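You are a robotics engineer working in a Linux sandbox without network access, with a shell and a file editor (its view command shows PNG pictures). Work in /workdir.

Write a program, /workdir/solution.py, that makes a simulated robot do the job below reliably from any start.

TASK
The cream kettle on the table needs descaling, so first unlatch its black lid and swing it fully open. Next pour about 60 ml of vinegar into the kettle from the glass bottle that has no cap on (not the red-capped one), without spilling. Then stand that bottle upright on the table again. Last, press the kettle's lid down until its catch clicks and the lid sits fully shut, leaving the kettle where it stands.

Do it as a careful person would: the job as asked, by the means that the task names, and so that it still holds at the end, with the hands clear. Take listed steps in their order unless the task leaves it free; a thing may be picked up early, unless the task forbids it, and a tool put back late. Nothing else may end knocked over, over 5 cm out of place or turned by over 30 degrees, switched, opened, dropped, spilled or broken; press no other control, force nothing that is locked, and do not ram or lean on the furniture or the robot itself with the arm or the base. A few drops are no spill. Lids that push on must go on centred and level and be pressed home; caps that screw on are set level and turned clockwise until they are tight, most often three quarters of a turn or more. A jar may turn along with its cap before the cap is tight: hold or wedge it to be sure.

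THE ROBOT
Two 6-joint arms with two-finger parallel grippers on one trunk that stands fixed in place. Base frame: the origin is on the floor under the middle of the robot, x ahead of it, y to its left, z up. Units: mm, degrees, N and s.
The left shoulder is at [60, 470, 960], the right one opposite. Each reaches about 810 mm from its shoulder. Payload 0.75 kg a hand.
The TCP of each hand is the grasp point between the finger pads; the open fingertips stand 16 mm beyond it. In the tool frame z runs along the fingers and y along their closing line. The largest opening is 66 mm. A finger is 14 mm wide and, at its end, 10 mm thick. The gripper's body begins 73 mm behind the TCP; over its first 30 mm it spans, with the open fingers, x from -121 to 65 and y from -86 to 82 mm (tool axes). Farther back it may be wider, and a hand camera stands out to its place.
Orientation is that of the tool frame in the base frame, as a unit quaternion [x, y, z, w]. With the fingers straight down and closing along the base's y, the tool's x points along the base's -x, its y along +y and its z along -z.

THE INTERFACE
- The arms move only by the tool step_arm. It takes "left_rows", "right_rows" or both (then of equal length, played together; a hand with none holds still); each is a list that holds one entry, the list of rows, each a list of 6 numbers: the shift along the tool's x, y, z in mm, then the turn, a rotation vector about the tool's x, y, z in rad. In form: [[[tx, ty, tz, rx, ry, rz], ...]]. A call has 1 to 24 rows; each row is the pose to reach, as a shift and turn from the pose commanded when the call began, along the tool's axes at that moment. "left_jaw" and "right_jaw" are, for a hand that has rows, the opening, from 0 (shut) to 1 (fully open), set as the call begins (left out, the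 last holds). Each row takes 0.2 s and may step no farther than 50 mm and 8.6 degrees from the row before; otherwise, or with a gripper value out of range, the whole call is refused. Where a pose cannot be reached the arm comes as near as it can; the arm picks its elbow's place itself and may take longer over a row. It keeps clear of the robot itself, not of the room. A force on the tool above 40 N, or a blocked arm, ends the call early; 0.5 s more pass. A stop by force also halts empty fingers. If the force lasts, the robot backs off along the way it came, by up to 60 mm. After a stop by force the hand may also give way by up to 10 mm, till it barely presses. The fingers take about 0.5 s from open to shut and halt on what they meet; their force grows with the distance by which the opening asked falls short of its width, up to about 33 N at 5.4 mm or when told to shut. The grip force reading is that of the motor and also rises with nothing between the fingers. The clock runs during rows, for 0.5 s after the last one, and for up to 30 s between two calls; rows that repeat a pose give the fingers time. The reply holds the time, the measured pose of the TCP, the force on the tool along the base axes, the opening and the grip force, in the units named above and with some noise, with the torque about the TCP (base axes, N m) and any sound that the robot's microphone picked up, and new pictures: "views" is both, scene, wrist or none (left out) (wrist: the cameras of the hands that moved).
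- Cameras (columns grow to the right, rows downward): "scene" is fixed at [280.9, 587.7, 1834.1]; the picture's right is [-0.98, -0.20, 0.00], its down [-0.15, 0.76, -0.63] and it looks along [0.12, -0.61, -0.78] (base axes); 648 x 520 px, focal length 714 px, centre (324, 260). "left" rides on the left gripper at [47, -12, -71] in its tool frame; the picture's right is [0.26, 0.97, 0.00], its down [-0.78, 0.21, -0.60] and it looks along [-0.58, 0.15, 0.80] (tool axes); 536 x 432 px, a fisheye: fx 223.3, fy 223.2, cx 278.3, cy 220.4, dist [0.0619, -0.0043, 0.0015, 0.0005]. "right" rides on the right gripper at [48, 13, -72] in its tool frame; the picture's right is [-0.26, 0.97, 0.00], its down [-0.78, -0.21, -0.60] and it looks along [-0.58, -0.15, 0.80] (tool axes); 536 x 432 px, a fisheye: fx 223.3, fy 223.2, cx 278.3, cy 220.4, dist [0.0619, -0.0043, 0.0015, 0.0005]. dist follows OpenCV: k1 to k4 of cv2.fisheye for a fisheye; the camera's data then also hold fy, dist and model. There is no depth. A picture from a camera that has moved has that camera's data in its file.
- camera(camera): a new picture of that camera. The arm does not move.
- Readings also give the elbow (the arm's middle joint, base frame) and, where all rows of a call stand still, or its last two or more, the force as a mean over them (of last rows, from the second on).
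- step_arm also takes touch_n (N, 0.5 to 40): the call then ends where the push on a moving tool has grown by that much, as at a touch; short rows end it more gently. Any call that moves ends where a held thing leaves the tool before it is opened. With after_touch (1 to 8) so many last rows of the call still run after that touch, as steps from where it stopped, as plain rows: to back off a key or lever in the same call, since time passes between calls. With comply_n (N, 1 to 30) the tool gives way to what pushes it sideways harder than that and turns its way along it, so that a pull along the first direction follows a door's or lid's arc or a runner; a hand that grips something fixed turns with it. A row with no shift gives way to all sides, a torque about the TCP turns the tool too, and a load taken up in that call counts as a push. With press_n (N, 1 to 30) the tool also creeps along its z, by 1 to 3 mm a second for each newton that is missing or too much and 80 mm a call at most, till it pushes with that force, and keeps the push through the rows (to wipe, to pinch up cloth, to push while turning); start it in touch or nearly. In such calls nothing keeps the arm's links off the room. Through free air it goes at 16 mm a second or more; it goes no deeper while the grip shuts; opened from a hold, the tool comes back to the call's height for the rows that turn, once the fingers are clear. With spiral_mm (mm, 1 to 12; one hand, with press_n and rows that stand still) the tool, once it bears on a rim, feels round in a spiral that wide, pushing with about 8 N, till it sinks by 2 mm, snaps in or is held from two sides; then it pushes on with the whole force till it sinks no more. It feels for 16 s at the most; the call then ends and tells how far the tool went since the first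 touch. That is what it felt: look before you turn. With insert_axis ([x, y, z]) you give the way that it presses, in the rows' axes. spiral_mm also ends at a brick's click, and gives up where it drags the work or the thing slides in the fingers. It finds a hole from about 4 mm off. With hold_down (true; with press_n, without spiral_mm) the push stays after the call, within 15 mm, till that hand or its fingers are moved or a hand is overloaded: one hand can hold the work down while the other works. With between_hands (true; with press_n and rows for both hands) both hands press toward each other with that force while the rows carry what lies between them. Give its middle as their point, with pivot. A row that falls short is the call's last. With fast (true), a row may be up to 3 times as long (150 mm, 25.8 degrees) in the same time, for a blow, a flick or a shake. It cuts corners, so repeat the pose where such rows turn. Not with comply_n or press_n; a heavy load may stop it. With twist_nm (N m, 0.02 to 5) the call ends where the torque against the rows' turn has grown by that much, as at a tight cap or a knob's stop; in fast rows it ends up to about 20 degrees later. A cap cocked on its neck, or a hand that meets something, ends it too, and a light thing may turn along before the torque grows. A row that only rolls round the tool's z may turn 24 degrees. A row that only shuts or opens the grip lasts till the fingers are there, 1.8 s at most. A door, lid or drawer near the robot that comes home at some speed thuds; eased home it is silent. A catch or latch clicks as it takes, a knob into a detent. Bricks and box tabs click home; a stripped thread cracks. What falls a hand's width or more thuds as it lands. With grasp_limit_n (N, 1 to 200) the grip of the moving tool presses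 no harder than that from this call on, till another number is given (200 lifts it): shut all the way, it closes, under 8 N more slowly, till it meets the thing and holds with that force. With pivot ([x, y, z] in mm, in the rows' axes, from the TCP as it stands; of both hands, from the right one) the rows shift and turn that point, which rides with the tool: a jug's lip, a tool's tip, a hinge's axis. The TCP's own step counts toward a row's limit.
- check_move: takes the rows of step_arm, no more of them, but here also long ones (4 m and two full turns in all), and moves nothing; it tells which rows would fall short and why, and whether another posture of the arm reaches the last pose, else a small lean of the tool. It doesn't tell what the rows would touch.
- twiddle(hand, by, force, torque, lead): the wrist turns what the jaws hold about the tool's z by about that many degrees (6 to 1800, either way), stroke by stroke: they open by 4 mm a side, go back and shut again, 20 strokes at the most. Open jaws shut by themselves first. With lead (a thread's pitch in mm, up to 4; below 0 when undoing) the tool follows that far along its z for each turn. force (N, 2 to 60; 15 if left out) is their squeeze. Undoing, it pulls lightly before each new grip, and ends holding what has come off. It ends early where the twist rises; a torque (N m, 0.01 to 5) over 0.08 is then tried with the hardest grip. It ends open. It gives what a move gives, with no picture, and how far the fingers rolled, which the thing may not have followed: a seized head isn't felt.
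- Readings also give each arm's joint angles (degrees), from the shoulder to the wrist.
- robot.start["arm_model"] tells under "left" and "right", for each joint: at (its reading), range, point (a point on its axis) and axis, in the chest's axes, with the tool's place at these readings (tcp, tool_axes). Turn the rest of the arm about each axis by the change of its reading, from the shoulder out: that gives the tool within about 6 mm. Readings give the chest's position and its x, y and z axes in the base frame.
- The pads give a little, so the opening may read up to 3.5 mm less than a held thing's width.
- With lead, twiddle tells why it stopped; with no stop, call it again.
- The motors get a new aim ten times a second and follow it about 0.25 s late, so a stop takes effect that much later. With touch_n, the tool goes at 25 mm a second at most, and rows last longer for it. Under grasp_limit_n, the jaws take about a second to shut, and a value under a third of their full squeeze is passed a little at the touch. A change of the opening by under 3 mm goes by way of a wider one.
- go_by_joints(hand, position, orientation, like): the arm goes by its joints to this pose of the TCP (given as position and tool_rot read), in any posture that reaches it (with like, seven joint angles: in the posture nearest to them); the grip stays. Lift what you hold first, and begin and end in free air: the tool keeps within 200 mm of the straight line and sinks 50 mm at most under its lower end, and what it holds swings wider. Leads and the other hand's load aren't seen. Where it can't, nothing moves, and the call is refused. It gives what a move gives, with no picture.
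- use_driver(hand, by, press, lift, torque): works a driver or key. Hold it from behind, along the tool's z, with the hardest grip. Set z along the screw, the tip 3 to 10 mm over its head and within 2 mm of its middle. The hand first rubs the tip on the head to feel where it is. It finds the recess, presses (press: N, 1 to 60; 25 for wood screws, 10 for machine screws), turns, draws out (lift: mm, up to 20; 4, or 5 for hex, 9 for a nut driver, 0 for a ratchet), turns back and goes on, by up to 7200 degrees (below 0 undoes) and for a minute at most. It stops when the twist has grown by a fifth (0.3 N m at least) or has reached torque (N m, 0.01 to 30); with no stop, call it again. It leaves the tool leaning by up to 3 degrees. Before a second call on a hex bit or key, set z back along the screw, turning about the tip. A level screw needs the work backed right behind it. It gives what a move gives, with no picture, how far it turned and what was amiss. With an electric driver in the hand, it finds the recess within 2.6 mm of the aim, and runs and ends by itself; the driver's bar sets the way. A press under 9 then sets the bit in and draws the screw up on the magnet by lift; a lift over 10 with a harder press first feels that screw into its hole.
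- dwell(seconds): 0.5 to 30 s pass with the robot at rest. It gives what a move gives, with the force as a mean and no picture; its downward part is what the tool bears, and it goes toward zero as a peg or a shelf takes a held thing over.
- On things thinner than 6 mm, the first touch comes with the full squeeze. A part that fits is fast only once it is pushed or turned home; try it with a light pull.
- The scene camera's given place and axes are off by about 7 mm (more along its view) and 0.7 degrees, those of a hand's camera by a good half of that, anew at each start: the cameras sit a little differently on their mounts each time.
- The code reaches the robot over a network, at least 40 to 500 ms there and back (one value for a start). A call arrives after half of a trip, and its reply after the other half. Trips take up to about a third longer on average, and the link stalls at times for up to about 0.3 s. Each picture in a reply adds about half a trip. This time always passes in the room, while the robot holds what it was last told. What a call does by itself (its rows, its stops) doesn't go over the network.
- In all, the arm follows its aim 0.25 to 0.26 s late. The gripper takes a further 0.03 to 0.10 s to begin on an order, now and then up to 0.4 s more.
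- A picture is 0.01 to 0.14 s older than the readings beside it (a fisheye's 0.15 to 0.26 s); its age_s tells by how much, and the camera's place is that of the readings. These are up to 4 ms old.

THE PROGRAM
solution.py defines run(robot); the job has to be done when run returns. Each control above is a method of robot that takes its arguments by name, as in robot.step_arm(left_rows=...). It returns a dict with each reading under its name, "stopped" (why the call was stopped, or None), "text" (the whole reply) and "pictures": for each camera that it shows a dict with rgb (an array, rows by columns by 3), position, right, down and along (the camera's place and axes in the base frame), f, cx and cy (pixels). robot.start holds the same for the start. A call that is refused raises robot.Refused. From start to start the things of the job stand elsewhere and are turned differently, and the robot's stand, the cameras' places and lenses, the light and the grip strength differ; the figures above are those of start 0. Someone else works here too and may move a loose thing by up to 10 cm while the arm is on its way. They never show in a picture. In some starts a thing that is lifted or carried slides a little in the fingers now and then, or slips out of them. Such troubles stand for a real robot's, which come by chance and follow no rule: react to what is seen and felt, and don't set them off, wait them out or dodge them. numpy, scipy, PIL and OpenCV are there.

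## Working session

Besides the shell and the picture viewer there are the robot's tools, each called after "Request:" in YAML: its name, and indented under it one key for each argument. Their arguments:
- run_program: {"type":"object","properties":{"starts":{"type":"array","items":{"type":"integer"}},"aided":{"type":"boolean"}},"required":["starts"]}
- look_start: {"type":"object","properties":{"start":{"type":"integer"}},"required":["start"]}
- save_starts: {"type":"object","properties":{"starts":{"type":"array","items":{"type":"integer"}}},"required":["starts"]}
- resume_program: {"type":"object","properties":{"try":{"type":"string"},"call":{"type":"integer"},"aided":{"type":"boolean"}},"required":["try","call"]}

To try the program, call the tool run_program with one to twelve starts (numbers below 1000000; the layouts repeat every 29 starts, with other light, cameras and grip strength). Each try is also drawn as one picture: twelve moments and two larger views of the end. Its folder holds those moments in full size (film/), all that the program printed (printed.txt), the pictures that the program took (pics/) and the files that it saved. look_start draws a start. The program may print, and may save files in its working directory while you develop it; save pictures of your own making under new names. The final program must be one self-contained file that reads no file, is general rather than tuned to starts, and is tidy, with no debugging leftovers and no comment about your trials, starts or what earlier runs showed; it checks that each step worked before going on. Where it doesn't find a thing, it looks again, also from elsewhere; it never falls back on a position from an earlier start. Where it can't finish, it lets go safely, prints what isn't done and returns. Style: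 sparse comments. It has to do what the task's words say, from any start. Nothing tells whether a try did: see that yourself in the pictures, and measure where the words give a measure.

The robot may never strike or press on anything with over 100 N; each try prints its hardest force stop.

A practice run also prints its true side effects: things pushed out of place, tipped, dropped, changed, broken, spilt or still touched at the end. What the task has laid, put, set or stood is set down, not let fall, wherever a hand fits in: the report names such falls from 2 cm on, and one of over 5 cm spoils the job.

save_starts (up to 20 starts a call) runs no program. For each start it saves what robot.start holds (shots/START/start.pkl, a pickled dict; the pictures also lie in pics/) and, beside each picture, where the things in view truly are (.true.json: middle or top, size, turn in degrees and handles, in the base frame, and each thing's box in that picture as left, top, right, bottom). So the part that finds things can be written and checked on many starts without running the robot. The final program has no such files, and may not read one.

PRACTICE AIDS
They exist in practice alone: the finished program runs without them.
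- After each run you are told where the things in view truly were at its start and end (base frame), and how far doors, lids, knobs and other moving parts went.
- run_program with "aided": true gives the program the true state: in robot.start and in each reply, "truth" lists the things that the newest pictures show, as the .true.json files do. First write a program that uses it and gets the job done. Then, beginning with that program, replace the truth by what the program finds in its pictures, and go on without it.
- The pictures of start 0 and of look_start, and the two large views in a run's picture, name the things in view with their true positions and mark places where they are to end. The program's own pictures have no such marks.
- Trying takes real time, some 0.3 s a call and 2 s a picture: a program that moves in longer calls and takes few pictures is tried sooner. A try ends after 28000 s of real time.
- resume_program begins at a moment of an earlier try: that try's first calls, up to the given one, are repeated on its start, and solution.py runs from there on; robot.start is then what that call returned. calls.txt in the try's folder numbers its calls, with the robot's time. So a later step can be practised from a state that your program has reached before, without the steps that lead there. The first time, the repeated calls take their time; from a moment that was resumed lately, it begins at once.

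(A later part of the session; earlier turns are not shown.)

```bash
cd /workdir && cat src/b_vision.py src/c_shapes.py src/d_find.py
```

```text
# ---- Fitting outlines to pictures ----

STEP, ANY, DARK, LIGHT = range(4)
KIND, WEIGHT = 12, 13


def edges(P, along, bright=UP, kind=STEP, weight=1.0):
    """Outline rows: place, tangent, way to the brighter side, motion with the shape's setting, kind, weight."""
    rest = [np.broadcast_to(v, (len(P), n)) for v, n in ((along, 3), (bright, 3), (0, 3), (kind, 1), (weight, 1))]
    return np.hstack([P, *rest])


def moved(T, E):
    return np.hstack([apply(T, E[:, :3]), (E[:, 3:12].reshape(-1, 3) @ T[:3, :3].T).reshape(-1, 9), E[:, 12:]])


def flanks(profile, n, eye, **kw):
    """Both sides of a surface of revolution, given as (z, r) pairs, as seen from the eye."""
    zr, t = spaced(profile, n)
    z, r, nr, nz = zr[:, 0], zr[:, 1], t[:, 0], -t[:, 1]
    c = (r - nz * (eye[2] - z) / np.maximum(nr, 1e-6)) / max(math.hypot(eye[0], eye[1]), 1e-6)
    parts = []
    for s in (-1, 1):
        a = math.atan2(eye[1], eye[0]) + s * np.arccos(np.clip(c, -1, 1))
        out = np.column_stack([np.cos(a), np.sin(a), 0 * a])
        P, N = out * r[:, None] + UP * z[:, None], out * nr[:, None] + UP * nz[:, None]
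        E = edges(P, norm(np.cross(N, eye - P)), N, **kw)
        E[:, WEIGHT] *= np.abs(c) < 0.98
        parts.append(E)
    return np.vstack(parts)


def tube(centres, along, radius, eye, **kw):
    to_eye = eye - centres
    flat = to_eye - along * np.sum(to_eye * along, 1, keepdims=True)
    k = np.minimum(radius / np.linalg.norm(flat, axis=1, keepdims=True), 0.99)
    parts = []
    for s in (-1, 1):
        N = s * norm(np.cross(along, to_eye)) * np.sqrt(1 - k * k) + norm(flat) * k
        E = edges(centres + radius * N, along, N, **kw)
        E[:, WEIGHT] *= np.linalg.norm(flat, axis=1) > 0.3 * np.linalg.norm(to_eye, axis=1)
        parts.append(E)
    return np.vstack(parts)


def sample(image, uv):
    uv = uv.astype(np.float32)
    return cv2.remap(image, uv[..., 0], uv[..., 1], cv2.INTER_LINEAR, borderMode=cv2.BORDER_REPLICATE)


def clearness(response, level, contrast):
    c = np.maximum(response, 0) / ((level + 30) * contrast)
    return c * c / (1 + c * c)


class View:
    """One picture and its lens. The camera sits at body @ mount; body is the hand, or the scene camera itself."""

    def __init__(self, pic, body=None, mount=np.eye(4)):
        self.rgb = np.asarray(pic['rgb'])[..., :3].astype(np.float32)
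        self.smooth = cv2.GaussianBlur(self.rgb, (0, 0), 0.6)
        self.f, self.c = np.array([pic['f'], pic.get('fy', pic['f'])]), np.array([pic['cx'], pic['cy']])
        self.dist = pic['dist'] if pic.get('model') == 'fisheye' else None
        if body is None:
            axes = np.column_stack([pic['right'], pic['down'], pic['along']])
            body = pose(Rotation.from_matrix(axes).as_matrix(), pic['position'])
        self.body, self.mount, self.maps = body, mount, {}
        self.usable = np.zeros(self.rgb.shape[:2], np.uint8)
        self.usable[4:-4, 4:-4] = 1

    def pixels(self, P):
        """Pixels of points given in the camera's frame."""
        if self.dist is None:
            return P[..., :2] / np.maximum(P[..., 2:], 1.0) * self.f + self.c
        r = np.maximum(np.hypot(P[..., 0], P[..., 1]), 1e-9)
        t, k = np.arctan2(r, P[..., 2]), self.dist
        bent = t * (1 + t * t * (k[0] + t * t * (k[1] + t * t * (k[2] + t * t * k[3]))))
        return P[..., :2] * (bent / r)[..., None] * self.f + self.c

    def indices(self, uv):
        h, w = self.usable.shape
        return np.clip(uv[..., 1] + 0.5, 0, h - 1).astype(int), np.clip(uv[..., 0] + 0.5, 0, w - 1).astype(int)

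    def shows(self, uv):
        return self.usable[self.indices(uv)] > 0

    def project(self, E):
        """Pixels and unit normals (to the brighter side) of an outline given in the camera's frame."""
        uv = self.pixels(E[:, :3])
        t = norm(self.pixels(E[:, :3] + 0.5 * E[:, 3:6]) - uv)
        n = np.column_stack([t[:, 1], -t[:, 0]])
        side = np.sum((self.pixels(E[:, :3] + 0.5 * E[:, 6:9]) - uv) * n, 1)
        return uv, n * np.where(side < 0, -1, 1)[:, None]

    def nearest_edges(self, E, reach, contrast):
        """For each outline point: where the likeliest edge lies along its normal, and how clear it is."""
        uv, n = self.project(E)
        s = np.arange(-reach - 2, reach + 2.1, 0.5)
        across, t = uv[:, None] + s[:, None] * n[:, None], np.column_stack([-n[:, 1], n[:, 0]])
        p = sum(sample(self.smooth, across + k * t[:, None]) for k in (-1.5, 0, 1.5)) / 3
        odd, even = p[:, 5:-1] - p[:, 1:-5], 1.6 * (p[:, 3:-3] - (p[:, :-6] + p[:, 6:]) / 2)
        raw = np.choose(E[:, KIND, None].astype(int),
                        [odd.mean(2), np.sqrt((odd ** 2 + even ** 2).mean(2)), -even.mean(2), even.mean(2)])
        a, b, c = raw[:, :-2], raw[:, 1:-1], raw[:, 2:]
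        where = s[4:-4] + 0.25 * np.clip((a - c) / np.minimum(a - 2 * b + c, -1e-6), -1, 1)
        clear = clearness(b, p[:, 4:-4].mean(2), contrast) * ((b >= a) & (b > c))
        k, rows = (clear * np.exp(-1.5 * (where / reach) ** 2)).argmax(1), np.arange(len(E))
        return uv + where[rows, k, None] * n, n, clear[rows, k]

    def edge_maps(self, contrast, slack):
        """How clear an edge of each kind and of each of 16 directions lies within slack pixels."""
        if (contrast, slack) not in self.maps:
            g = cv2.GaussianBlur(self.rgb.mean(2), (0, 0), 1.0)
            gx, gy, gxx, gxy, gyy = (cv2.Sobel(g, -1, *d) / 4 for d in ((1, 0), (0, 1), (2, 0), (1, 1), (0, 2)))
            maps = np.zeros((4, 16) + g.shape, np.uint8)
            disc = cv2.getStructuringElement(cv2.MORPH_ELLIPSE, (2 * slack + 1,) * 2)
            for k in range(8):
                c, s = math.cos(k * math.pi / 8), math.sin(k * math.pi / 8)
                odd, aside = 1.3 * (gx * c + gy * s), 1.3 * np.abs(gy * c - gx * s)
                bend = 3 * (gxx * c * c + 2 * gxy * c * s + gyy * s * s)
                even = np.abs(bend) - np.abs(3 * (gxx + gyy) - bend)
                either = np.maximum(np.abs(odd) - aside, even)
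                for kind, slots, response in ((STEP, [k], odd - aside), (STEP, [k + 8], -odd - aside),
                                              (ANY, [k, k + 8], either), (DARK, [k, k + 8], even * (bend > 0)),
                                              (LIGHT, [k, k + 8], even * (bend < 0))):
                    clear = (255 * clearness(response, g, contrast)).astype(np.uint8)
                    maps[kind, slots] = cv2.blur(cv2.dilate(clear, disc), (3, 3))
            self.maps[contrast, slack] = maps
        return self.maps[contrast, slack]

    def merits(self, E, P, contrast, slack):
        """How well the outline E matches when its points are put at each of the placings P."""
        n = self.project(E)[1]
        slot = np.round(np.arctan2(n[:, 1], n[:, 0]) * 8 / math.pi).astype(int) % 16
        at = self.indices(self.pixels(P))
        w = self.usable[at] * E[:, WEIGHT]
        found = self.edge_maps(contrast, slack)[(E[:, KIND].astype(int), slot) + at] / 255
        return (found * w).sum(-1) / (0.6 * w.sum(-1) + 0.4 * E[:, WEIGHT].sum() + 1e-6)


class Fit:
    """A shape placed in a view. The unknowns: the error of the camera's body (6), the shape's slide and
    turn on the table (3) and its setting (1); spread says how far each may be off."""

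    def __init__(self, view, shape, place, setting, spread, x=(0,) * 10):
        self.view, self.shape, self.start, self.setting0 = view, shape, place, setting
        self.spread, self.x = np.maximum(spread, 1e-3), np.array(x, float)

    def placed(self, x):
        T = self.start @ pose(turn(UP, x[8]))
        T[:2, 3] += x[6:8]
        return T

    def in_body(self, x):
        return inv(self.view.body @ nudge(x)) @ self.placed(x)

    def in_camera(self, x):
        return inv(self.view.mount) @ self.in_body(x)

    place = property(lambda self: self.placed(self.x))
    held = property(lambda self: self.in_body(self.x))
    setting = property(lambda self: self.setting0 + self.x[9])

    def outline(self):
        T = self.in_camera(self.x)
        E = self.shape.outline(inv(T)[:3, 3], self.setting)
        return E[E[:, WEIGHT] > 0]

    def refine(self, reaches=(8, 6, 4, 3, 3)):
        view = self.view
        for reach in reaches:
            E, x0 = self.outline(), self.x.copy()
            seen = moved(self.in_camera(x0), E)
            weight = E[:, WEIGHT] * view.shows(view.pixels(seen[:, :3]))
            target, n, clear = view.nearest_edges(seen, reach, self.shape.contrast)

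            def misses(x):
                P = apply(self.in_camera(x), E[:, :3] + (x[9] - x0[9]) * E[:, 9:12])
                return np.sum((view.pixels(P) - target) * n, 1)

            r = misses(x0)
            J = np.column_stack([(misses(x0 + 0.01 * d) - r) / 0.01 for d in np.eye(10)])
            dx, prior = np.zeros(10), (0.6 + reach / 4) ** 2 / self.spread ** 2
            for scale in (reach / 2, reach / 3, reach / 4, reach / 5, reach / 5):
                w = weight * clear / (1 + ((r + J @ dx) / scale) ** 2)
                H = J.T @ (J * w[:, None]) + np.diag(prior)
                dx = -np.linalg.solve(H, J.T @ (w * r) + prior * x0)
            self.x = x0 + dx
        self.support = weight @ (clear * np.exp(-0.5 * (r + J @ dx) ** 2))
        self.share = self.support / (weight.sum() + 5)
        self.merit = self.support / (0.6 * weight.sum() + 0.4 * E[:, WEIGHT].sum() + 5) \
            - 0.002 * np.sum((self.x / self.spread) ** 2)
        self.covariance = np.linalg.inv(H) * (0.6 + reach / 4) ** 2
        return self

    def search(self, keep=4, tries=6000):
        """Draw placings within the spread, then refine the likeliest of them."""
        E, T = self.outline(), self.in_camera(self.x)
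        seen = moved(T, E)
        J = np.stack([(apply(self.in_camera(self.x + 0.01 * d), E[:, :3] + 0.01 * d[9] * E[:, 9:12]) - seen[:, :3]) * 100
                      for d in np.eye(10)])
        rng = np.random.default_rng(0)
        xs = rng.normal(size=(tries, 10)) * self.spread * 1.2
        seeds = np.zeros((1, 10))
        for slack, count, narrow in ((5, 40, 0.25), (3, 4 * keep, 0)):
            xs = np.vstack([xs, seeds])
            P = (seen[:, :3] + np.tensordot(xs, J, 1)).astype(np.float32)
            merit = self.view.merits(seen, P, self.shape.contrast, slack) - 0.002 * np.sum((xs / self.spread) ** 2, 1)
            seeds = xs[np.argsort(-merit)[:count]]
            xs = (seeds + rng.normal(size=(tries // 2 // count, count, 10)) * self.spread * narrow).reshape(-1, 10)
        chosen = []
        for x in seeds:
            uv = self.view.pixels(seen[:, :3] + np.tensordot(x, J, 1))
            if len(chosen) < keep and all(np.abs(uv - other).mean() > 2.5 for _, other in chosen):
                chosen.append((x, uv))
        fits = [Fit(self.view, self.shape, self.start, self.setting0, self.spread, self.x + x).refine((12, 8, 6, 4, 3, 3))
                for x in [x for x, _ in chosen] + [0]]
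        return max(fits, key=lambda fit: fit.merit)


def scan(view, shape, setting, low, high, height, step, slack, keep, yaw=0.0):
    """The likeliest places for a shape that stands at that height anywhere between two corners."""
    camera = inv(view.body @ view.mount)
    span = np.arange(-45, 45, step) + step / 2
    offsets = np.stack(np.meshgrid(span, span, [0]), -1).reshape(-1, 3)
    places, merits = [], []
    for x in np.arange(low[0] + 45, high[0] + 45, 90):
        for y in np.arange(low[1] + 45, high[1] + 45, 90):
            T = camera @ pose(turn(UP, yaw), [x, y, height])
            if view.shows(view.pixels(apply(T, [[0, 0, 0], [0, 0, 100], [0, 0, 200]]))).any():
                E = shape.outline(inv(T)[:3, 3], setting)
                E = moved(T, E[E[:, WEIGHT] > 0])
                merits += list(view.merits(E, E[:, :3] + (offsets @ camera[:3, :3].T)[:, None], shape.contrast, slack))
                places += list(offsets + [x, y, height])
    places, merits, best = np.array(places), np.array(merits), []
    while len(best) < keep and len(merits) and merits.max() > 0:
        best.append((places[merits.argmax()], merits.max()))
        merits[np.linalg.norm(places - best[-1][0], axis=1) < 25] = 0
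    return best


# ---- The things, each in its own frame with the origin on the table ----

TABLE = 820.0
HINGE, KNOB, OPEN = np.array([58.0, 0, 199.0]), np.array([-14.5, 0, 220.5]), 82.0


def lid_frame(deg):
    return pose(p=HINGE) @ pose(turn(Y, deg)) @ pose(p=-HINGE)


KP = dict(r14=78.1, r30=77.8, r60=74.5, r100=70.1, r140=65.9, r170=61.7, r190=58.6, band=15.5, rband=78.4, rfoot=77.4, lr=56.2, lz=196.5, lt=2.8, chord=39.9, d45=204.5, d30=207.6, d15=208.8, kr=7.2, kz=220.1, kt=4.5, kx=-13.8, stem=5.2, ht=11.1, hz0=179.4, hz1=177.4, hx1=100.3, hx2=120.5, hz2=160.1, hx3=126.0, hz3=77.4, hx4=107.1, hz4=44.6, hz5=37.1, ga=12.2, gaz=-102.4, g0=33.3, g1=143.2, sx=80.1, s15=70.0, s30=59.9, s45=57.4, rim=58.9, rz=189.8, sz=194.1)
BP = dict(r=28.2, z1=103.6, r120=23.9, r135=18.2, r150=13.4, r160=13.2, lip=13.1, lipz=183, ring=15.4, ringz=166.8, disc=26.9, foot=27.3, footz=1.3)


class Kettle:
    """x points to the handle; the setting is the lid's angle."""
    contrast = 0.2
    p = KP

    @classmethod
    def outline(cls, eye, deg, p=None, raw=False):
        p = p or cls.p
        wall = np.array([[16, p['r14']], [30, p['r30']], [60, p['r60']], [100, p['r100']], [140, p['r140']], [170, p['r170']], [190, p['r190']]])
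        sides = flanks(wall, 14, eye, kind=ANY)
        sides[:, WEIGHT] *= (sides[:, 2] < 150) | (sides[:, 0] > -40)
        a, b, c, d = np.array([p['hx1'], p['hz1']]), np.array([p['hx2'], p['hz2']]), np.array([p['hx3'], p['hz3']]), np.array([p['hx4'], p['hz4']])
        def bend(a, da, b, db):
            k = np.linalg.solve(np.column_stack([da, -db]), b - a); m = a + k[0] * da
            return [(1 - s) ** 2 * a + 2 * s * (1 - s) * m + s * s * b for s in np.linspace(0, 1, 4)]
        s0, e0 = np.array([66, p['hz0']]), np.array([84, p['hz5']])
        bar = np.insert(np.array([s0] + bend(a, a - s0, b, c - b) + bend(c, c - b, d, e0 - d) + [e0]), 1, 0, axis=1)
        cls.bar = bar
        ang = np.linspace(-180, 180, 181)
        from scipy.interpolate import PchipInterpolator
        rr = PchipInterpolator([-180, -55, -42, -26, -12, 0, 12, 26, 42, 55, 180], [p['rim'], p['rim'], p['s45'], p['s30'], p['s15'], p['sx'], p['s15'], p['s30'], p['s45'], p['rim'], p['rim']])(ang)
        rim = np.column_stack([-rr * np.cos(np.radians(ang)), rr * np.sin(np.radians(ang)), p['rz'] + (p['sz'] - p['rz']) * (rr - p['rim']) / 23])
        lip = edges(*spaced(rim, 48), kind=ANY, weight=0.6)
        lip[:, 6:9] = UP
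        lip[:, WEIGHT] *= lip[:, 0] < (50 if deg > 10 else -36)
        solid = np.vstack([sides, tube(*spaced(bar, 24), p['ht'], eye), lip])

        band, t, out = circle(p['rband'], p['band'], 44)
        foot = circle(p['rfoot'], 0, 44)[0]
        marks = [edges(band, t, UP - 0.3 * out), edges(foot, t, 0.3 * out - UP)]
        z = np.linspace(p['g0'] + 6, p['g1'] - 6, 7)
        r = np.interp(z, *wall.T) + 0.5
        for s in (-1, 1):
            P = np.column_stack([np.sqrt(r * r - p['ga'] ** 2), 0 * z + s * p['ga'], z])
            marks.append(moved(pose(turn(UP, p['gaz'])), edges(P, norm(np.gradient(P, axis=0)), s * Y)))
            h = p['g0'] if s < 0 else p['g1']
            marks.append(edges(*circle(np.interp(h, *wall.T) + 0.5, h, 2, p['gaz'] - 5, p['gaz'] + 5)[:2], UP * s))
        marks = np.vstack(marks)
        marks[:, WEIGHT] *= np.sum(norm(marks[:, :2]) * norm(eye - marks[:, :3])[:, :2], 1) > -0.05 - 0.1 * (marks[:, 2] > 5)

        L = lid_frame(deg)
        e = apply(inv(L), eye)
        knob = np.array([p['kx'], 0, 0])
        half, w = math.degrees(math.acos(-p['chord'] / p['lr'])), math.sqrt(p['lr'] ** 2 - p['chord'] ** 2)
        dome = np.array([[p['lz'] + p['lt'], p['lr']], [p['d45'], 45], [p['d30'], 30], [p['d15'], 15]])
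        top = flanks(dome, 8, e)
        top[:, WEIGHT] *= top[:, 0] > -p['chord']
        head = np.vstack([tube(*circle(p['kr'], p['kz'], 14)[:2], p['kt'], e - knob, kind=ANY),
                          flanks([[212, p['stem']], [217, p['stem']]], 2, e - knob)])
        head[:, :3] += knob
        lid = np.vstack([tube(*circle(p['lr'], p['lz'], 36, -half, half)[:2], p['lt'], e), top,
                         tube(*spaced([[-p['chord'], -w, p['lz']], [-p['chord'], w, p['lz']]], 9), p['lt'], e), head])
        lid[:, 9:12] = np.cross(Y, lid[:, :3] - HINGE) * math.pi / 180
        E = np.vstack([marks, solid, moved(L, lid)])
        if raw:
            return E

        start = E[:, :3] + 1.5 * norm(E[:, 6:9])
        start[:len(marks)] = marks[:, :3] + 2 * norm(marks[:, :3] * [1, 1, 0])
        t = np.r_[np.arange(-120, -10, 5), np.arange(-10, 10, 2), np.arange(10, 160, 5)]
        Q = start[:, None] + t[:, None] * norm(eye - start)[:, None]
        body = to_revolved(Q, np.vstack([[0, p['rfoot'] - 1], wall, [193, 57]])) < -0.5
        body &= (Q[..., 2] < 150) | (np.hypot(Q[..., 0], Q[..., 1]) > 53)
        in_lid = apply(inv(L), Q)
        plate = np.vstack([[p['lz'] - p['lt'], p['lr']], [p['lz'], p['lr'] + p['lt']], dome])
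        black = (to_revolved(in_lid, plate) < 0) & (in_lid[..., 0] > -p['chord'] - p['lt'])
        black |= to_polyline(Q, np.vstack([[55, 0, 180], bar[1:-1], [72, 0, 38]])) < p['ht'] - 1
        black |= to_polyline(Q, [HINGE - 15 * Y, HINGE + 15 * Y]) < 5
        cap = np.hypot(np.maximum(np.hypot(in_lid[..., 0] - knob[0], in_lid[..., 1]) - p['kr'], 0), in_lid[..., 2] - p['kz']) < p['kt']
        behind = (black | cap)[:, t < 0] & (np.cumsum(body[:, t < 0][:, ::-1], 1)[:, ::-1] == 0)
        behind[:len(marks)] = False
        behind[-len(head):] = cap[-len(head):, t < 0]
        E[-len(head):, WEIGHT] *= np.where(black[-len(head):].any(1), 0.5, 1)
        E[:, WEIGHT] *= ~(body | black | cap)[:, t >= 0].any(1) & ~behind.any(1)
        return E


class Bottle:
    """The setting is the height of the vinegar."""
    contrast = 0.07
    p = BP

    @classmethod
    def outline(cls, eye, level, p=None, raw=False):
        p = p or cls.p
        wall = [[4, p['r']], [p['z1'], p['r']], [120, p['r120']], [135, p['r135']], [150, p['r150']], [160, p['r160']]]
        lip = edges(*circle(p['lip'], p['lipz'], 16)[:2], kind=DARK if eye[2] > 230 else ANY)
        ring = edges(*circle(p['ring'], p['ringz'], 20)[:2], kind=LIGHT if eye[2] > 230 else ANY, weight=1.5)
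        foot = edges(*circle(p['foot'], p['footz'], 24)[:2], kind=ANY, weight=0.7)
        disc = edges(*circle(p['disc'], level, 32))
        disc[:, 9:12] = UP
        for E, limit in ((ring, -0.3), (foot, 0.0)):
            E[:, WEIGHT] *= np.sum(norm(E[:, :2]) * norm(eye - E[:, :3])[:, :2], 1) > limit
        disc[:, WEIGHT] *= norm(eye - UP * level)[2] > 0.15
        return np.vstack([flanks(wall, 22, eye, kind=ANY, weight=0.7), flanks([[168, p['lip']], [181, p['lip']]], 2, eye, kind=ANY, weight=0.7), lip, ring, foot, disc])


# ---- The hands ----

MOUNT = {side: pose(Rotation.from_matrix([[0.256 * k, -0.7758, -0.5769], [0.9667, 0.2054 * k, 0.1526 * k],
                                          [0, -0.5967, 0.8025]]).as_matrix(), [48.2, -12.7 * k, -72.5])
         for side, k in (('left', 1), ('right', -1))}


def on_finger(s, opening, x, z, out=0.0):
    return [x, s * (opening / 2 + out + 0.085 * (16 - z)), z]


class Fingers:
    """The fingers' edges as the hand's own camera sees them; the setting is the opening."""
    contrast = 0.6

    @staticmethod
    def outline(eye, opening):
        parts = []
        for s in (-1, 1):
            pieces = [((-1.6, 16.1), (-22.9, -48), [-1, -s / 2, 0], 16), ((8.8, 16.1), (-1.6, 16.1), [0, -0.3 * s, 1], 3)]
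            if s * eye[1] < 0:
                pieces += [((8.8, 16.1), (22.2, -30), [1, 0, 0.3], 12), ((4, -56), (16, -56), UP, 4)]
            else:
                pieces += [((8.8, 16.1), (22.2, -30, 5), [1, s / 2, 0.5], 12)]
            parts += [edges(*spaced([on_finger(s, opening, *a), on_finger(s, opening, *b)], n), bright)
                      for a, b, bright, n in pieces]
        return np.vstack(parts)


def hand_view(pic, tool, mount, opening):
    """A hand camera's picture, less what the fingers and the lens's border hide."""
    view = View(pic, tool, mount)
    free = cv2.circle(np.zeros_like(view.usable), tuple(int(c) for c in view.c), 262, 1, -1)
    shape = [(8.8, 16, 2), (22, -30, 8), (27, -40, 16), (30, -50, 22), (24, -72, 24), (-22, -72, 0), (-23, -48, 0), (-1.6, 16, 0)]
    for s in (-1, 1):
        for deep in (0, 1):
            corners = [on_finger(s, opening, x, z, out * deep) for x, z, out in shape + shape[:1]]
            uv = view.pixels(apply(inv(mount), spaced(corners, 150)[0]))
            cv2.fillPoly(free, [uv.round().astype(np.int32)], 0)
    view.usable &= cv2.erode(free, np.ones((9, 9), np.uint8))
    return view


def fit_mount(side, pic, opening):
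    """Where the camera truly sits on the hand, from the fingers in its picture."""
    mount = MOUNT[side]
    fit = Fit(View(pic, mount), Fingers, np.eye(4), opening, [3, 2, 5, 0.35, 0.35, 0.35, 0, 0, 0, 0]).search(tries=2000)
    return inv(fit.held), fit.share


# ---- Finding the things anywhere on the table ----

REGION = np.array([[200.0, -540.0], [740.0, 450.0]])
SCENE_ERROR, HAND_ERROR = [5, 5, 9, 0.5, 0.5, 0.5], [8, 8, 8, 3, 3, 3]
FULL = 82.0


def body_error(view):
    return SCENE_ERROR if view.dist is None else HAND_ERROR


def colour_at(fit, points):
    uv = fit.view.pixels(apply(fit.in_camera(fit.x), points))
    return sample(fit.view.smooth, uv[None])[0][fit.view.shows(uv)]


def find_kettle(view, lid=0.0, region=REGION):
    fits = []
    for p, _ in scan(view, Kettle, lid, *region, TABLE, 7.5, 4, 3):
        turns = [(scan(view, Kettle, lid, p - 45, p + 44, TABLE, 4.5, 3, 1, yaw), yaw) for yaw in range(0, 360, 15)]
        for _, place, yaw in sorted([(-best[0][1], tuple(best[0][0]), yaw) for best, yaw in turns if best])[:2]:
            fits.append(Fit(view, Kettle, pose(turn(UP, yaw), place), lid, body_error(view) + [15, 15, 10, 0]).refine())
    best = max(fits, key=lambda fit: fit.merit, default=None)
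    return best and Fit(view, Kettle, best.place, lid, body_error(view) + [4, 4, 6, 0]).search()


def capped(fit):
    rgb = colour_at(fit, np.vstack([circle(r, z, 6)[0] for r in (4, 10) for z in (172, 180)]))
    return np.sum(rgb[:, 0] > 1.5 * rgb[:, 1:].max(1) + 10) > 5


def find_bottle(view, level=FULL, region=REGION):
    fits = [Fit(view, Bottle, pose(p=p), level, body_error(view) + [8, 8, 0, 3]).refine((4, 3, 3, 2, 2))
            for p, _ in scan(view, Bottle, level, *region, TABLE, 3, 2, 8)]
    return max((fit for fit in fits if not capped(fit)), key=lambda fit: fit.merit, default=None)
```

```bash
cd /workdir && cat work/dev.py work/e6.py && ls runs/009_start9 runs/009_start9/pics && cat runs/009_start9/printed.txt | tail -60
```

```text
import pickle, time
np.set_printoptions(suppress=True, linewidth=220)
LOG, SHOTS = [], []
def trace(*a):
    print('#%d' % len(LOG), *a, flush=True)
def truth(name):
    for _, _, r in LOG[::-1]:
        for t in r.get('truth') or []:
            if t['name'] == name:
                return t
    return {}
COL=[(0,0,255),(0,200,0),(255,0,255),(255,128,0)]
def show(fit, text=''):
    v=fit.view; E=moved(fit.in_camera(fit.x),fit.outline()); uv,n=v.project(E); ok=v.shows(uv)
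    im=(255*(v.rgb[:,:,::-1]/255.)**.75).astype(np.uint8); lo=np.array([0,0]); uv,n,E=uv[ok],n[ok],E[ok]
    if len(uv):
        lo=np.maximum(uv.min(0)-15,0).astype(int); hi=np.minimum(uv.max(0)+15,im.shape[1::-1]).astype(int); im=im[lo[1]:hi[1],lo[0]:hi[0]]
    sc=400/max(im.shape[:2]); im=cv2.resize(im,None,fx=sc,fy=sc,interpolation=cv2.INTER_CUBIC)
    for p,m,k in zip((uv-lo+.5)*sc-.5,n,E[:,KIND]):
        t=np.array([-m[1],m[0]])*2.2
        cv2.line(im,tuple(((p-t)*16).astype(int)),tuple(((p+t)*16).astype(int)),COL[int(k)],1,cv2.LINE_AA,4)
    im=cv2.copyMakeBorder(im,0,max(0,400-im.shape[0]),0,max(0,400-im.shape[1]),0)[:400,:400].copy()
    cv2.putText(im,'%d %s %.2f %.1f'%(len(LOG),text,fit.merit,fit.setting),(4,18),0,0.6,(0,0,255),2,cv2.LINE_AA)
    SHOTS.append(im)
    trace('FIT', text, fit.shape.__name__, 'merit %.2f share %.2f support %.0f' % (fit.merit, fit.share, fit.support), 'x', fit.x.round(1), 'setting %.1f' % fit.setting, 'lid', truth('kettle lid').get('now'), truth('kettle').get('centre'), truth('kettle').get('yaw'), truth('kettle').get('tilt'), truth('vinegar bottle').get('centre'), truth('vinegar bottle').get('tilt'))
class Spy:
    def __init__(self, robot):
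        self.robot, self.start, self.Refused = robot, robot.start, robot.Refused
        LOG.append(('start', {}, robot.start))
    def __getattr__(self, name):
        def call(**kw):
            r = getattr(self.robot, name)(**kw)
            LOG.append((name, kw, r))
            if 'heard' in r['text']: trace('HEARD', [l for l in r['text'].split('\n') if 'heard' in l])
            return r
        return call
_run = run
def run(robot):
    try:
        _run(Spy(robot))
    finally:
        pickle.dump(LOG, open('log.pkl', 'wb'))
        for k in range(0, len(SHOTS), 20):
            ims = SHOTS[k:k + 20]; ims += [ims[0] * 0] * (-len(ims) % 5)
            cv2.imwrite('fits%d.jpg' % (k // 20), np.vstack([np.hstack(ims[i:i + 5]) for i in range(0, len(ims), 5)]))

def joint_line(a, b, deg=4.0):
    n = max(1, math.ceil(np.abs(b - a).max() / deg))
    return [a + (b - a) * s for s in np.arange(1, n + 1) / n]

def run(robot):
    b = find_bottle(View(robot.start['pictures']['scene'])); show(b)
    A, L = Arm(robot, 'right'), Arm(robot, 'left')
    S = dict(B=b.place)
    def look(spread, tag=''):
        v = A.look()
        f = Fit(v, Bottle, S['B'], FULL, spread).search(); show(f, tag)
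        S.update(B=v.body @ f.held)
        trace('axis in tool', apply(f.held, [0, 0, 85]).round(1), f.held[:3, 2].round(3))
        return f
    NEAR = [4, 4, 4, 1.0, 1.0, 1.0, 0, 0, 0, 0]
    az = bearing(S['B'][:3, 3] - SHOULDER['right'])
    G = pose(tool_axes(az, 15), [0, 0, 85]) @ shift(-3, 0, 4)
    T = S['B'] @ shift(0, 0, 60) @ G @ shift(0, 0, -110)
    A.run(joint_line(A.q, min(postures('right', T), key=lambda q: np.abs(q - A.q).sum())))
    look(HAND_ERROR + [12, 12, 0, 0])
    A.move(S['B'] @ G @ shift(0, 0, -80), within=2); look(NEAR)
    A.move(S['B'] @ G @ shift(0, 0, -48), within=1.5); look(NEAR)
    A.move(S['B'] @ G @ shift(0, 0, -25), mm=8, within=1.5); look(NEAR)
    A.move(S['B'] @ G, mm=8, within=1.5); look(NEAR)
    A.grip(0); f = look(NEAR, 'shut'); H = f.held
    up = shift(0, 0, 90) @ pose(p=S['B'][:3, 3])
    A.move(shift(0, 0, 40) @ A.at, mm=8)
    T0 = up @ G
    A.move(T0, within=2)
    target = up[:3, 3] + [0, 0, 80]
    R = tool_axes(-85, 42)
    T = pose(R, target) @ shift(-48 + 50, 0, 72 - 260)
    L.run(joint_line(L.q, min(postures('left', T), key=lambda q: np.abs(q - L.q).sum())))
    def snap(tag):
        L.look(); A.look(); robot.camera(camera='scene'); trace(tag, truth('vinegar bottle'), LOG[-1][2]['text'])
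    snap('up')
    def tilted(a):
        c = up[:3, 3] + [0, 0, 85]
        return pose(p=c) @ pose(turn(heading(az), -a)) @ pose(p=-c) @ T0
    A.glide([tilted(a) for a in np.arange(4, 61, 4)]); snap(60)
    for a in (66, 70, 73, 76, 78, 80, 82):
        A.glide([tilted(a - 1), tilted(a)]); snap(a)
    robot.dwell(seconds=5); snap('later')
    A.glide([tilted(a) for a in np.arange(80, -1, -4)]); snap('upright')
    A.move(S['B'] @ shift(0, 0, 15) @ G, mm=10, within=2)
    for d in (10, 6, 3, 0, -3):
        A.glide([S['B'] @ shift(0, 0, d) @ G]); look(NEAR, 'down')
    A.grip(66)
    A.move(A.at @ shift(0, 0, -60), mm=8)
    A.move(shift(0, 0, 90) @ pose(p=A.at[:3, 3]) @ pose(tool_axes(az, 40)) @ shift(0, 0, -30))
    snap('end')
runs/009_start9:
calls.txt
film
film.png
fits0.jpg
log.pkl
pics
printed.txt
solution.py

runs/009_start9/pics:
000_left.json
000_left.png
000_right.json
000_right.png
000_scene.json
000_scene.png
004_right.json
004_right.png
007_right.json
007_right.png
009_right.json
009_right.png
013_right.json
013_right.png
015_right.json
015_right.png
018_right.json
018_right.png
026_left.json
026_left.png
027_right.json
027_right.png
028_scene.json
028_scene.png
030_left.json
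030_left.png
031_right.json
031_right.png
032_scene.json
032_scene.png
034_left.json
034_left.png
035_right.json
035_right.png
036_scene.json
036_scene.png
038_left.json
038_left.png
039_right.json
039_right.png
040_scene.json
040_scene.png
042_left.json
042_left.png
043_right.json
043_right.png
044_scene.json
044_scene.png
046_left.json
046_left.png
047_right.json
047_right.png
048_scene.json
048_scene.png
050_left.json
050_left.png
051_right.json
051_right.png
052_scene.json
052_scene.png
054_left.json
054_left.png
055_right.json
055_right.png
056_scene.json
056_scene.png
058_left.json
058_left.png
059_right.json
059_right.png
060_scene.json
060_scene.png
063_left.json
063_left.png
064_right.json
064_right.png
065_scene.json
065_scene.png
068_left.json
068_left.png
069_right.json
069_right.png
070_scene.json
070_scene.png
076_right.json
076_right.png
078_right.json
078_right.png
081_right.json
081_right.png
083_right.json
083_right.png
086_right.json
086_right.png
#16 run right 5 at [ 467.4 -186.   923.2] err [ -1.5  -0.7 -13.1] [ 0.08  1.23  0.09  0.15  0.56 -0.03] trim [ 0.2 -0.4 -0.1 -0.1 -0.6  0.4] F [ -0.2  -1.7 -17.1] open 57.5
#17 run right 3 at [ 466.2 -184.   981. ] err [-1.   1.  -5.2] [ 0.13  0.48  0.05 -0.16  0.19 -0.06] trim [ 0.1 -0.7 -0.1 -0.  -0.7  0.4] F [  0.    1.2 -15.5] open 57.5
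#18 run right 1 at [ 466.8 -184.8  983.6] err [-0.4  0.2 -2.6] [-0.07  0.17 -0.02 -0.61  0.36  0.39] trim [ 0.1 -0.8 -0.1  0.4 -0.9  0.2] F [  2.4   4.  -12.6] open 57.5
#19 run right 1 at [ 468.6 -186.   986.8] err [ 1.4 -1.   0.6] [-0.09  0.07 -0.08  0.49 -0.18 -0.38] trim [ 0.2 -0.9 -0.1  0.1 -0.8  0.4] F [  5.4   2.9 -11.6] open 57.5
#20 run left 16 at [ 451.5  -45.8 1106.2] err [0.3 1.4 2.6] [-0.02  0.19 -1.08  0.71  0.84 -0.4 ] trim [ 0.  -0.1  0.6 -0.4 -0.5  0.2] F [-17.7  18.4  -9. ] open 66.2
#23 up {'name': 'vinegar bottle', 'centre': [456.0, -179.0, 1004.0], 'size': [58.0, 58.0, 183.0], 'yaw': -54.0, 'tilt': 2, 'foot_top_z': [912.0, 1096.0]} taken
#24 run right 15 at [ 465.9 -185.7  992.3] err [-0.3 -2.   7. ] [ 0.01 -0.83  0.2   0.37 -0.44  0.07] trim [ 0.2 -0.4 -0.2 -0.2 -0.6  0.4] F [ 3.3 -0.2  5.5] open 57.5
#27 60 {'name': 'vinegar bottle', 'centre': [449.0, -175.0, 1004.0], 'size': [58.0, 58.0, 183.0], 'yaw': -62.0, 'tilt': 62, 'foot_top_z': [933.0, 1075.0]} taken
#28 run right 2 at [ 465.5 -184.1  986. ] err [-0.7 -0.5  0.9] [ 0.09 -0.16  0.15  0.2  -0.19 -0.18] trim [ 0.1 -0.3 -0.3 -0.3 -0.4  0.5] F [-2.  -3.8  3.3] open 57.5
#31 66 {'name': 'vinegar bottle', 'centre': [449.0, -173.0, 997.0], 'size': [58.0, 58.0, 183.0], 'yaw': -62.0, 'tilt': 68, 'foot_top_z': [934.0, 1060.0]} taken
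#32 run right 2 at [ 466.2 -184.5  985.5] err [ 0.1 -0.9  0.5] [-0.03 -0.21  0.04  0.28  0.23  0.11] trim [ 0.1 -0.1 -0.3 -0.4 -0.6  0.4] F [-3.7 -6.1  3.3] open 57.5
#35 70 {'name': 'vinegar bottle', 'centre': [449.0, -173.0, 996.0], 'size': [58.0, 58.0, 183.0], 'yaw': -64.0, 'tilt': 71, 'foot_top_z': [938.0, 1054.0]} taken
#36 run right 2 at [ 466.5 -183.2  985. ] err [0.4 0.4 0.1] [-0.04  0.08 -0.08 -0.17 -0.03 -0.1 ] trim [ 0.2 -0.2 -0.2 -0.3 -0.6  0.5] F [-2.6 -4.7  2.4] open 57.5
#39 73 {'name': 'vinegar bottle', 'centre': [449.0, -171.0, 995.0], 'size': [58.0, 58.0, 183.0], 'yaw': -66.0, 'tilt': 75, 'foot_top_z': [942.0, 1048.0]} taken
#40 run right 2 at [ 466.5 -183.2  985.4] err [0.4 0.3 0.6] [ 0.03  0.05 -0.12  0.07 -0.1   0.06] trim [ 0.1 -0.2 -0.2 -0.4 -0.5  0.4] F [ 0.8 -1.6  3.7] open 57.5
#43 76 {'name': 'vinegar bottle', 'centre': [449.0, -171.0, 995.0], 'size': [58.0, 58.0, 183.0], 'yaw': -70.0, 'tilt': 78, 'foot_top_z': [945.0, 1044.0]} taken
#44 run right 2 at [ 465.5 -182.5  985.5] err [-0.6  1.   0.8] [-0.01 -0.01  0.06 -0.55 -0.18  0.51] trim [ 0.1 -0.2 -0.2 -0.  -0.4  0.1] F [1.1 2.6 2.6] open 57.5
#47 78 {'name': 'vinegar bottle', 'centre': [448.0, -170.0, 995.0], 'size': [58.0, 58.0, 183.0], 'yaw': -73.0, 'tilt': 80, 'foot_top_z': [948.0, 1041.0]} taken
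#48 run right 2 at [ 466.3 -184.7  984.9] err [ 0.2 -1.2  0.2] [-0.03  0.03  0.09  0.16 -0.35 -0.14] trim [ 0.2 -0.2 -0.3 -0.1 -0.2  0.2] F [ 1.9 -0.4  3.8] open 57.5
#51 80 {'name': 'vinegar bottle', 'centre': [449.0, -173.0, 994.0], 'size': [58.0, 58.0, 183.0], 'yaw': -78.0, 'tilt': 82, 'foot_top_z': [950.0, 1037.0]} taken
#52 run right 2 at [ 465.8 -183.8  984.7] err [-0.3 -0.3  0.1] [-0.09 -0.3   0.09 -0.08  0.59  0.29] trim [ 0.2 -0.1 -0.3 -0.1 -0.5  0. ] F [-3.2 -0.6  2.5] open 57.5
#55 82 {'name': 'vinegar bottle', 'centre': [448.0, -171.0, 993.0], 'size': [58.0, 58.0, 183.0], 'yaw': -81.0, 'tilt': 83, 'foot_top_z': [952.0, 1034.0]} taken
#59 later {'name': 'vinegar bottle', 'centre': [448.0, -171.0, 993.0], 'size': [58.0, 58.0, 183.0], 'yaw': -81.0, 'tilt': 83, 'foot_top_z': [952.0, 1033.0]} taken
#60 run right 21 at [ 466.3 -182.9  978.3] err [-0.9  2.1 -7.9] [ 0.2   0.87 -0.09 -0.32  0.27 -0.17] trim [ 0.1 -0.6 -0.3  0.1 -0.7  0.1] F [ -1.2   0.9 -16.8] open 57.5
#63 upright {'name': 'vinegar bottle', 'centre': [454.0, -176.0, 994.0], 'size': [58.0, 58.0, 183.0], 'yaw': -53.0, 'tilt': 2, 'foot_top_z': [901.0, 1087.0]} taken
#64 run right 7 at [ 470.4 -185.2  916.5] err [1.8 0.2 5.3] [-0.17 -0.56 -0.27 -0.27  0.34 -0.16] trim [ 0.2 -0.2 -0.1  0.3 -0.9  0.2] F [1.2 0.6 4. ] open 57.5
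#65 run right 1 at [ 469.5 -185.7  913.9] err [ 0.9 -0.3  2.7] [-0.09 -0.13 -0.01 -0.01 -0.45 -0.27] trim [ 0.3 -0.2 -0.1  0.3 -0.6  0.4] F [2.6 0.3 4.7] open 57.5
#66 run right 1 at [ 468.3 -185.7  911.4] err [-0.3 -0.3  0.2] [-0.   -0.14  0.07  0.03  0.18 -0.06] trim [ 0.3 -0.1 -0.1  0.2 -0.7  0.4] F [-0.7 -2.7  1.6] open 57.5
#67 run right 1 at [ 468.1 -185.6  905. ] err [-0.4 -0.2 -1.2] [ 0.   -0.01  0.03 -0.02  0.33  0.04] trim [ 0.3 -0.1 -0.1  0.3 -0.9  0.4] F [-1.  -3.6  5. ] open 57.5
#68 FIT down Bottle merit 0.40 share 0.44 support 29 x [ 4.  -1.   3.1  0.   0.1 -0.  -0.  -0.   0.   0. ] setting 82.0 lid -0.0 [375.0, 137.0, 918.0] 81.0 0 [455.0, -178.0, 920.0] 1
#68 axis in tool [ 8.5  0.2 -4.1] [-0.964  0.    -0.267]
#69 run right 1 at [ 467.  -185.4  905.8] err [ 0.6  0.3 -1.1] [-0.07  0.29 -0.14 -0.19 -0.19  0.22] trim [ 0.3 -0.2 -0.1  0.4 -0.8  0.3] F [ 7.1  1.9 -2.9] open 57.5
#70 FIT down Bottle merit 0.41 share 0.44 support 30 x [ 2.9 -1.   1.1 -0.  -0.4 -0.  -0.   0.   0.   0. ] setting 82.0 lid -0.0 [375.0, 137.0, 918.0] 81.0 0 [453.0, -177.0, 921.0] 1
#70 axis in tool [ 5.9  0.3 -4.4] [-0.968  0.002 -0.252]
#71 run right 1 at [ 465.2 -184.9  903.2] err [-0.3  0.2 -3.8] [ 0.09  0.61  0.    0.2  -0.45  0.02] trim [ 0.2 -0.6 -0.1  0.3 -0.5  0.3] F [ 10.2   5.  -14.7] open 57.5
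#72 FIT down Bottle merit 0.43 share 0.47 support 32 x [-0.3 -0.6 -0.  -0.1 -0.9  0.2 -0.   0.  -0.   0. ] setting 82.0 lid -0.0 [375.0, 137.0, 918.0] 81.0 0 [452.0, -177.0, 919.0] 1
#72 axis in tool [ 3.2 -0.1 -3.8] [-0.969  0.005 -0.248]
#73 run right 1 at [ 463.7 -185.3  899. ] err [-1.4 -0.7 -4.7] [ 0.14  0.37  0.19  0.38  0.12 -0.11] trim [ 0.2 -0.8 -0.2  0.  -0.6  0.3] F [  2.   -0.3 -14.7] open 57.5
#74 FIT down Bottle merit 0.41 share 0.44 support 31 x [-2.  -0.8 -0.8  0.  -1.1 -0.1 -0.   0.  -0.   0. ] setting 82.0 lid -0.0 [375.0, 137.0, 918.0] 81.0 0 [451.0, -177.0, 914.0] 3
#74 axis in tool [ 0.9 -0.  -2.9] [-0.968 -0.001 -0.252]
#75 run right 1 at [ 465.5 -183.8  900.7] err [0.9 0.1 2.2] [-0.02  0.   -0.02  0.1  -0.64 -0.06] trim [ 0.2 -0.8 -0.2 -0.  -0.2  0.4] F [ -1.5  -2.9 -13.2] open 57.5
#76 FIT down Bottle merit 0.43 share 0.46 support 31 x [-0.6 -0.2 -0.2 -0.  -0.2  0.  -0.   0.  -0.   0. ] setting 82.0 lid -0.0 [375.0, 137.0, 918.0] 81.0 0 [453.0, -176.0, 916.0] 2
#76 axis in tool [ 4.1  0.2 -4.3] [-0.969 -0.001 -0.246]
#78 run right 8 at [ 419.6 -215.4  924.8] err [0.1 0.7 2.7] [ 0.09 -0.27 -0.04  0.07 -0.12 -0.07] trim [ 0.1 -0.7 -0.1 -0.1 -0.2  0.4] F [ 9.6  6.7 -7.8] open 66.0
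Traceback (most recent call last):
  File "solution.py", line 769, in run
    _run(Spy(robot))
    ~~~~^^^^^^^^^^^^
  File "solution.py", line 726, in run
    A.move(shift(0, 0, 90) @ pose(p=A.at[:3, 3]) @ pose(tool_axes(az, 40)) @ shift(0, 0, -30))
    ~~~~~~^^^^^^^^^^^^^^^^^^^^^^^^^^^^^^^^^^^^^^^^^^^^^^^^^^^^^^^^^^^^^^^^^^^^^^^^^^^^^^^^^^^^
  File "solution.py", line 663, in move
    done = self.glide(line(self.at, T, mm, deg), **options)
  File "solution.py", line 659, in glide
    raise Trouble('the %s arm cannot follow its path' % self.side)
<run_path>.Trouble: the right arm cannot follow its path
```

```bash
cd /workdir && cat work/mont.py work/u2.py && python3 -c "
import cv2, numpy as np
d='runs/009_start9/pics/'
n=[26,30,46,54,58,63,68]
L=[cv2.imread(d+'%03d_left.png'%i) for i in (26,30,54,58,63,68)]
cv2.imwrite('work/m0.png',np.vstack([np.hstack(L[:3]),np.hstack(L[3:])]))
L=[cv2.imread(d+'%03d_right.png'%(i+1)) for i in (26,30,54,58,63,68)]
cv2.imwrite('work/m1.png',np.vstack([np.hstack(L[:3]),np.hstack(L[3:])]))
L=[cv2.imread(d+'%03d_scene.png'%(i+2)) for i in (26,30,54,58,63,68)]
cv2.imwrite('work/m2.png',np.vstack([np.hstack(L[:3]),np.hstack(L[3:])]))
"
```

```text
import sys,cv2,numpy as np
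def mont(ims,cols,out,scale=1.0):
    h=max(i.shape[0] for i in ims); w=max(i.shape[1] for i in ims)
    ims=[cv2.copyMakeBorder(i,0,h-i.shape[0],0,w-i.shape[1],0) for i in ims]
    while len(ims)%cols: ims.append(np.zeros_like(ims[0]))
    m=np.vstack([np.hstack(ims[i:i+cols]) for i in range(0,len(ims),cols)])
    if scale!=1: m=cv2.resize(m,None,fx=scale,fy=scale,interpolation=cv2.INTER_CUBIC if scale>1 else cv2.INTER_AREA)
    cv2.imwrite(out,m)
if __name__=='__main__':
    ims=[]
    for f in sys.argv[4:]:
        i=cv2.imread(f); cv2.putText(i,f.split('/')[-1][:-4],(5,20),0,0.6,(0,0,255),2); ims.append(i)
    mont(ims,int(sys.argv[2]),sys.argv[1],float(sys.argv[3]))
import json,pickle,sys,glob,time,os
sys.path.insert(0,'/workdir/work')
from mont import mont
for _f in sorted(glob.glob('/workdir/src/[a-y]_*.py')): exec(compile(open(_f).read(),_f,'exec'))
np.set_printoptions(suppress=True, linewidth=200)
def start(i):
    s=pickle.load(open(f'/workdir/shots/{i}/start.pkl','rb')); t={}
    for c in ['left','right','scene']:
        for th in json.load(open(f'/workdir/shots/{i}/pics/000_{c}.true.json'))['things']: t[th['name']]=th
    return s,t
def tool(r,c): return pose(Rotation.from_quat(r[c+'_tool_rot']).as_matrix(),r[c+'_position'])
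def gam(im,g=0.55): return (255*(np.clip(im,0,255)/255.)**g).astype(np.uint8)
def kpose(t):
    pv=np.array(t['kettle lid']['pivot'],float); k=np.array(t['kettle']['centre'],float)
    h=heading(t['kettle']['yaw']); p=((pv-58*h)+(k-28*h))/2
    return pose(turn(UP,t['kettle']['yaw']),[p[0],p[1],820])
def bpose(t): c=t['vinegar bottle']['centre']; return shift(c[0],c[1],820)
COL=[(0,0,255),(0,200,0),(255,0,255),(255,128,0)]
def overlay(fit,size=480,g=0.75,text='',crop=True,pad=12):
    v=fit.view; E=moved(fit.in_camera(fit.x),fit.outline()); uv,n=v.project(E); ok=v.shows(uv)
    im=gam(v.rgb[:,:,::-1],g); lo=np.array([0,0]); uv,n,E=uv[ok],n[ok],E[ok]
    if crop and len(uv):
        lo=np.maximum(uv.min(0)-pad,0).astype(int); hi=np.minimum(uv.max(0)+pad,im.shape[1::-1]).astype(int); im=im[lo[1]:hi[1],lo[0]:hi[0]]
    sc=size/max(im.shape[:2]); im=cv2.resize(im,None,fx=sc,fy=sc,interpolation=cv2.INTER_CUBIC)
    for p,m,k in zip((uv-lo+.5)*sc-.5,n,E[:,KIND]):
        t=np.array([-m[1],m[0]])*2.2
        cv2.line(im,tuple(((p-t)*16).astype(int)),tuple(((p+t)*16).astype(int)),COL[int(k)],1,cv2.LINE_AA,4)
    cv2.putText(im,text,(4,16),0,0.5,(0,0,255),1,cv2.LINE_AA)
    return im
```

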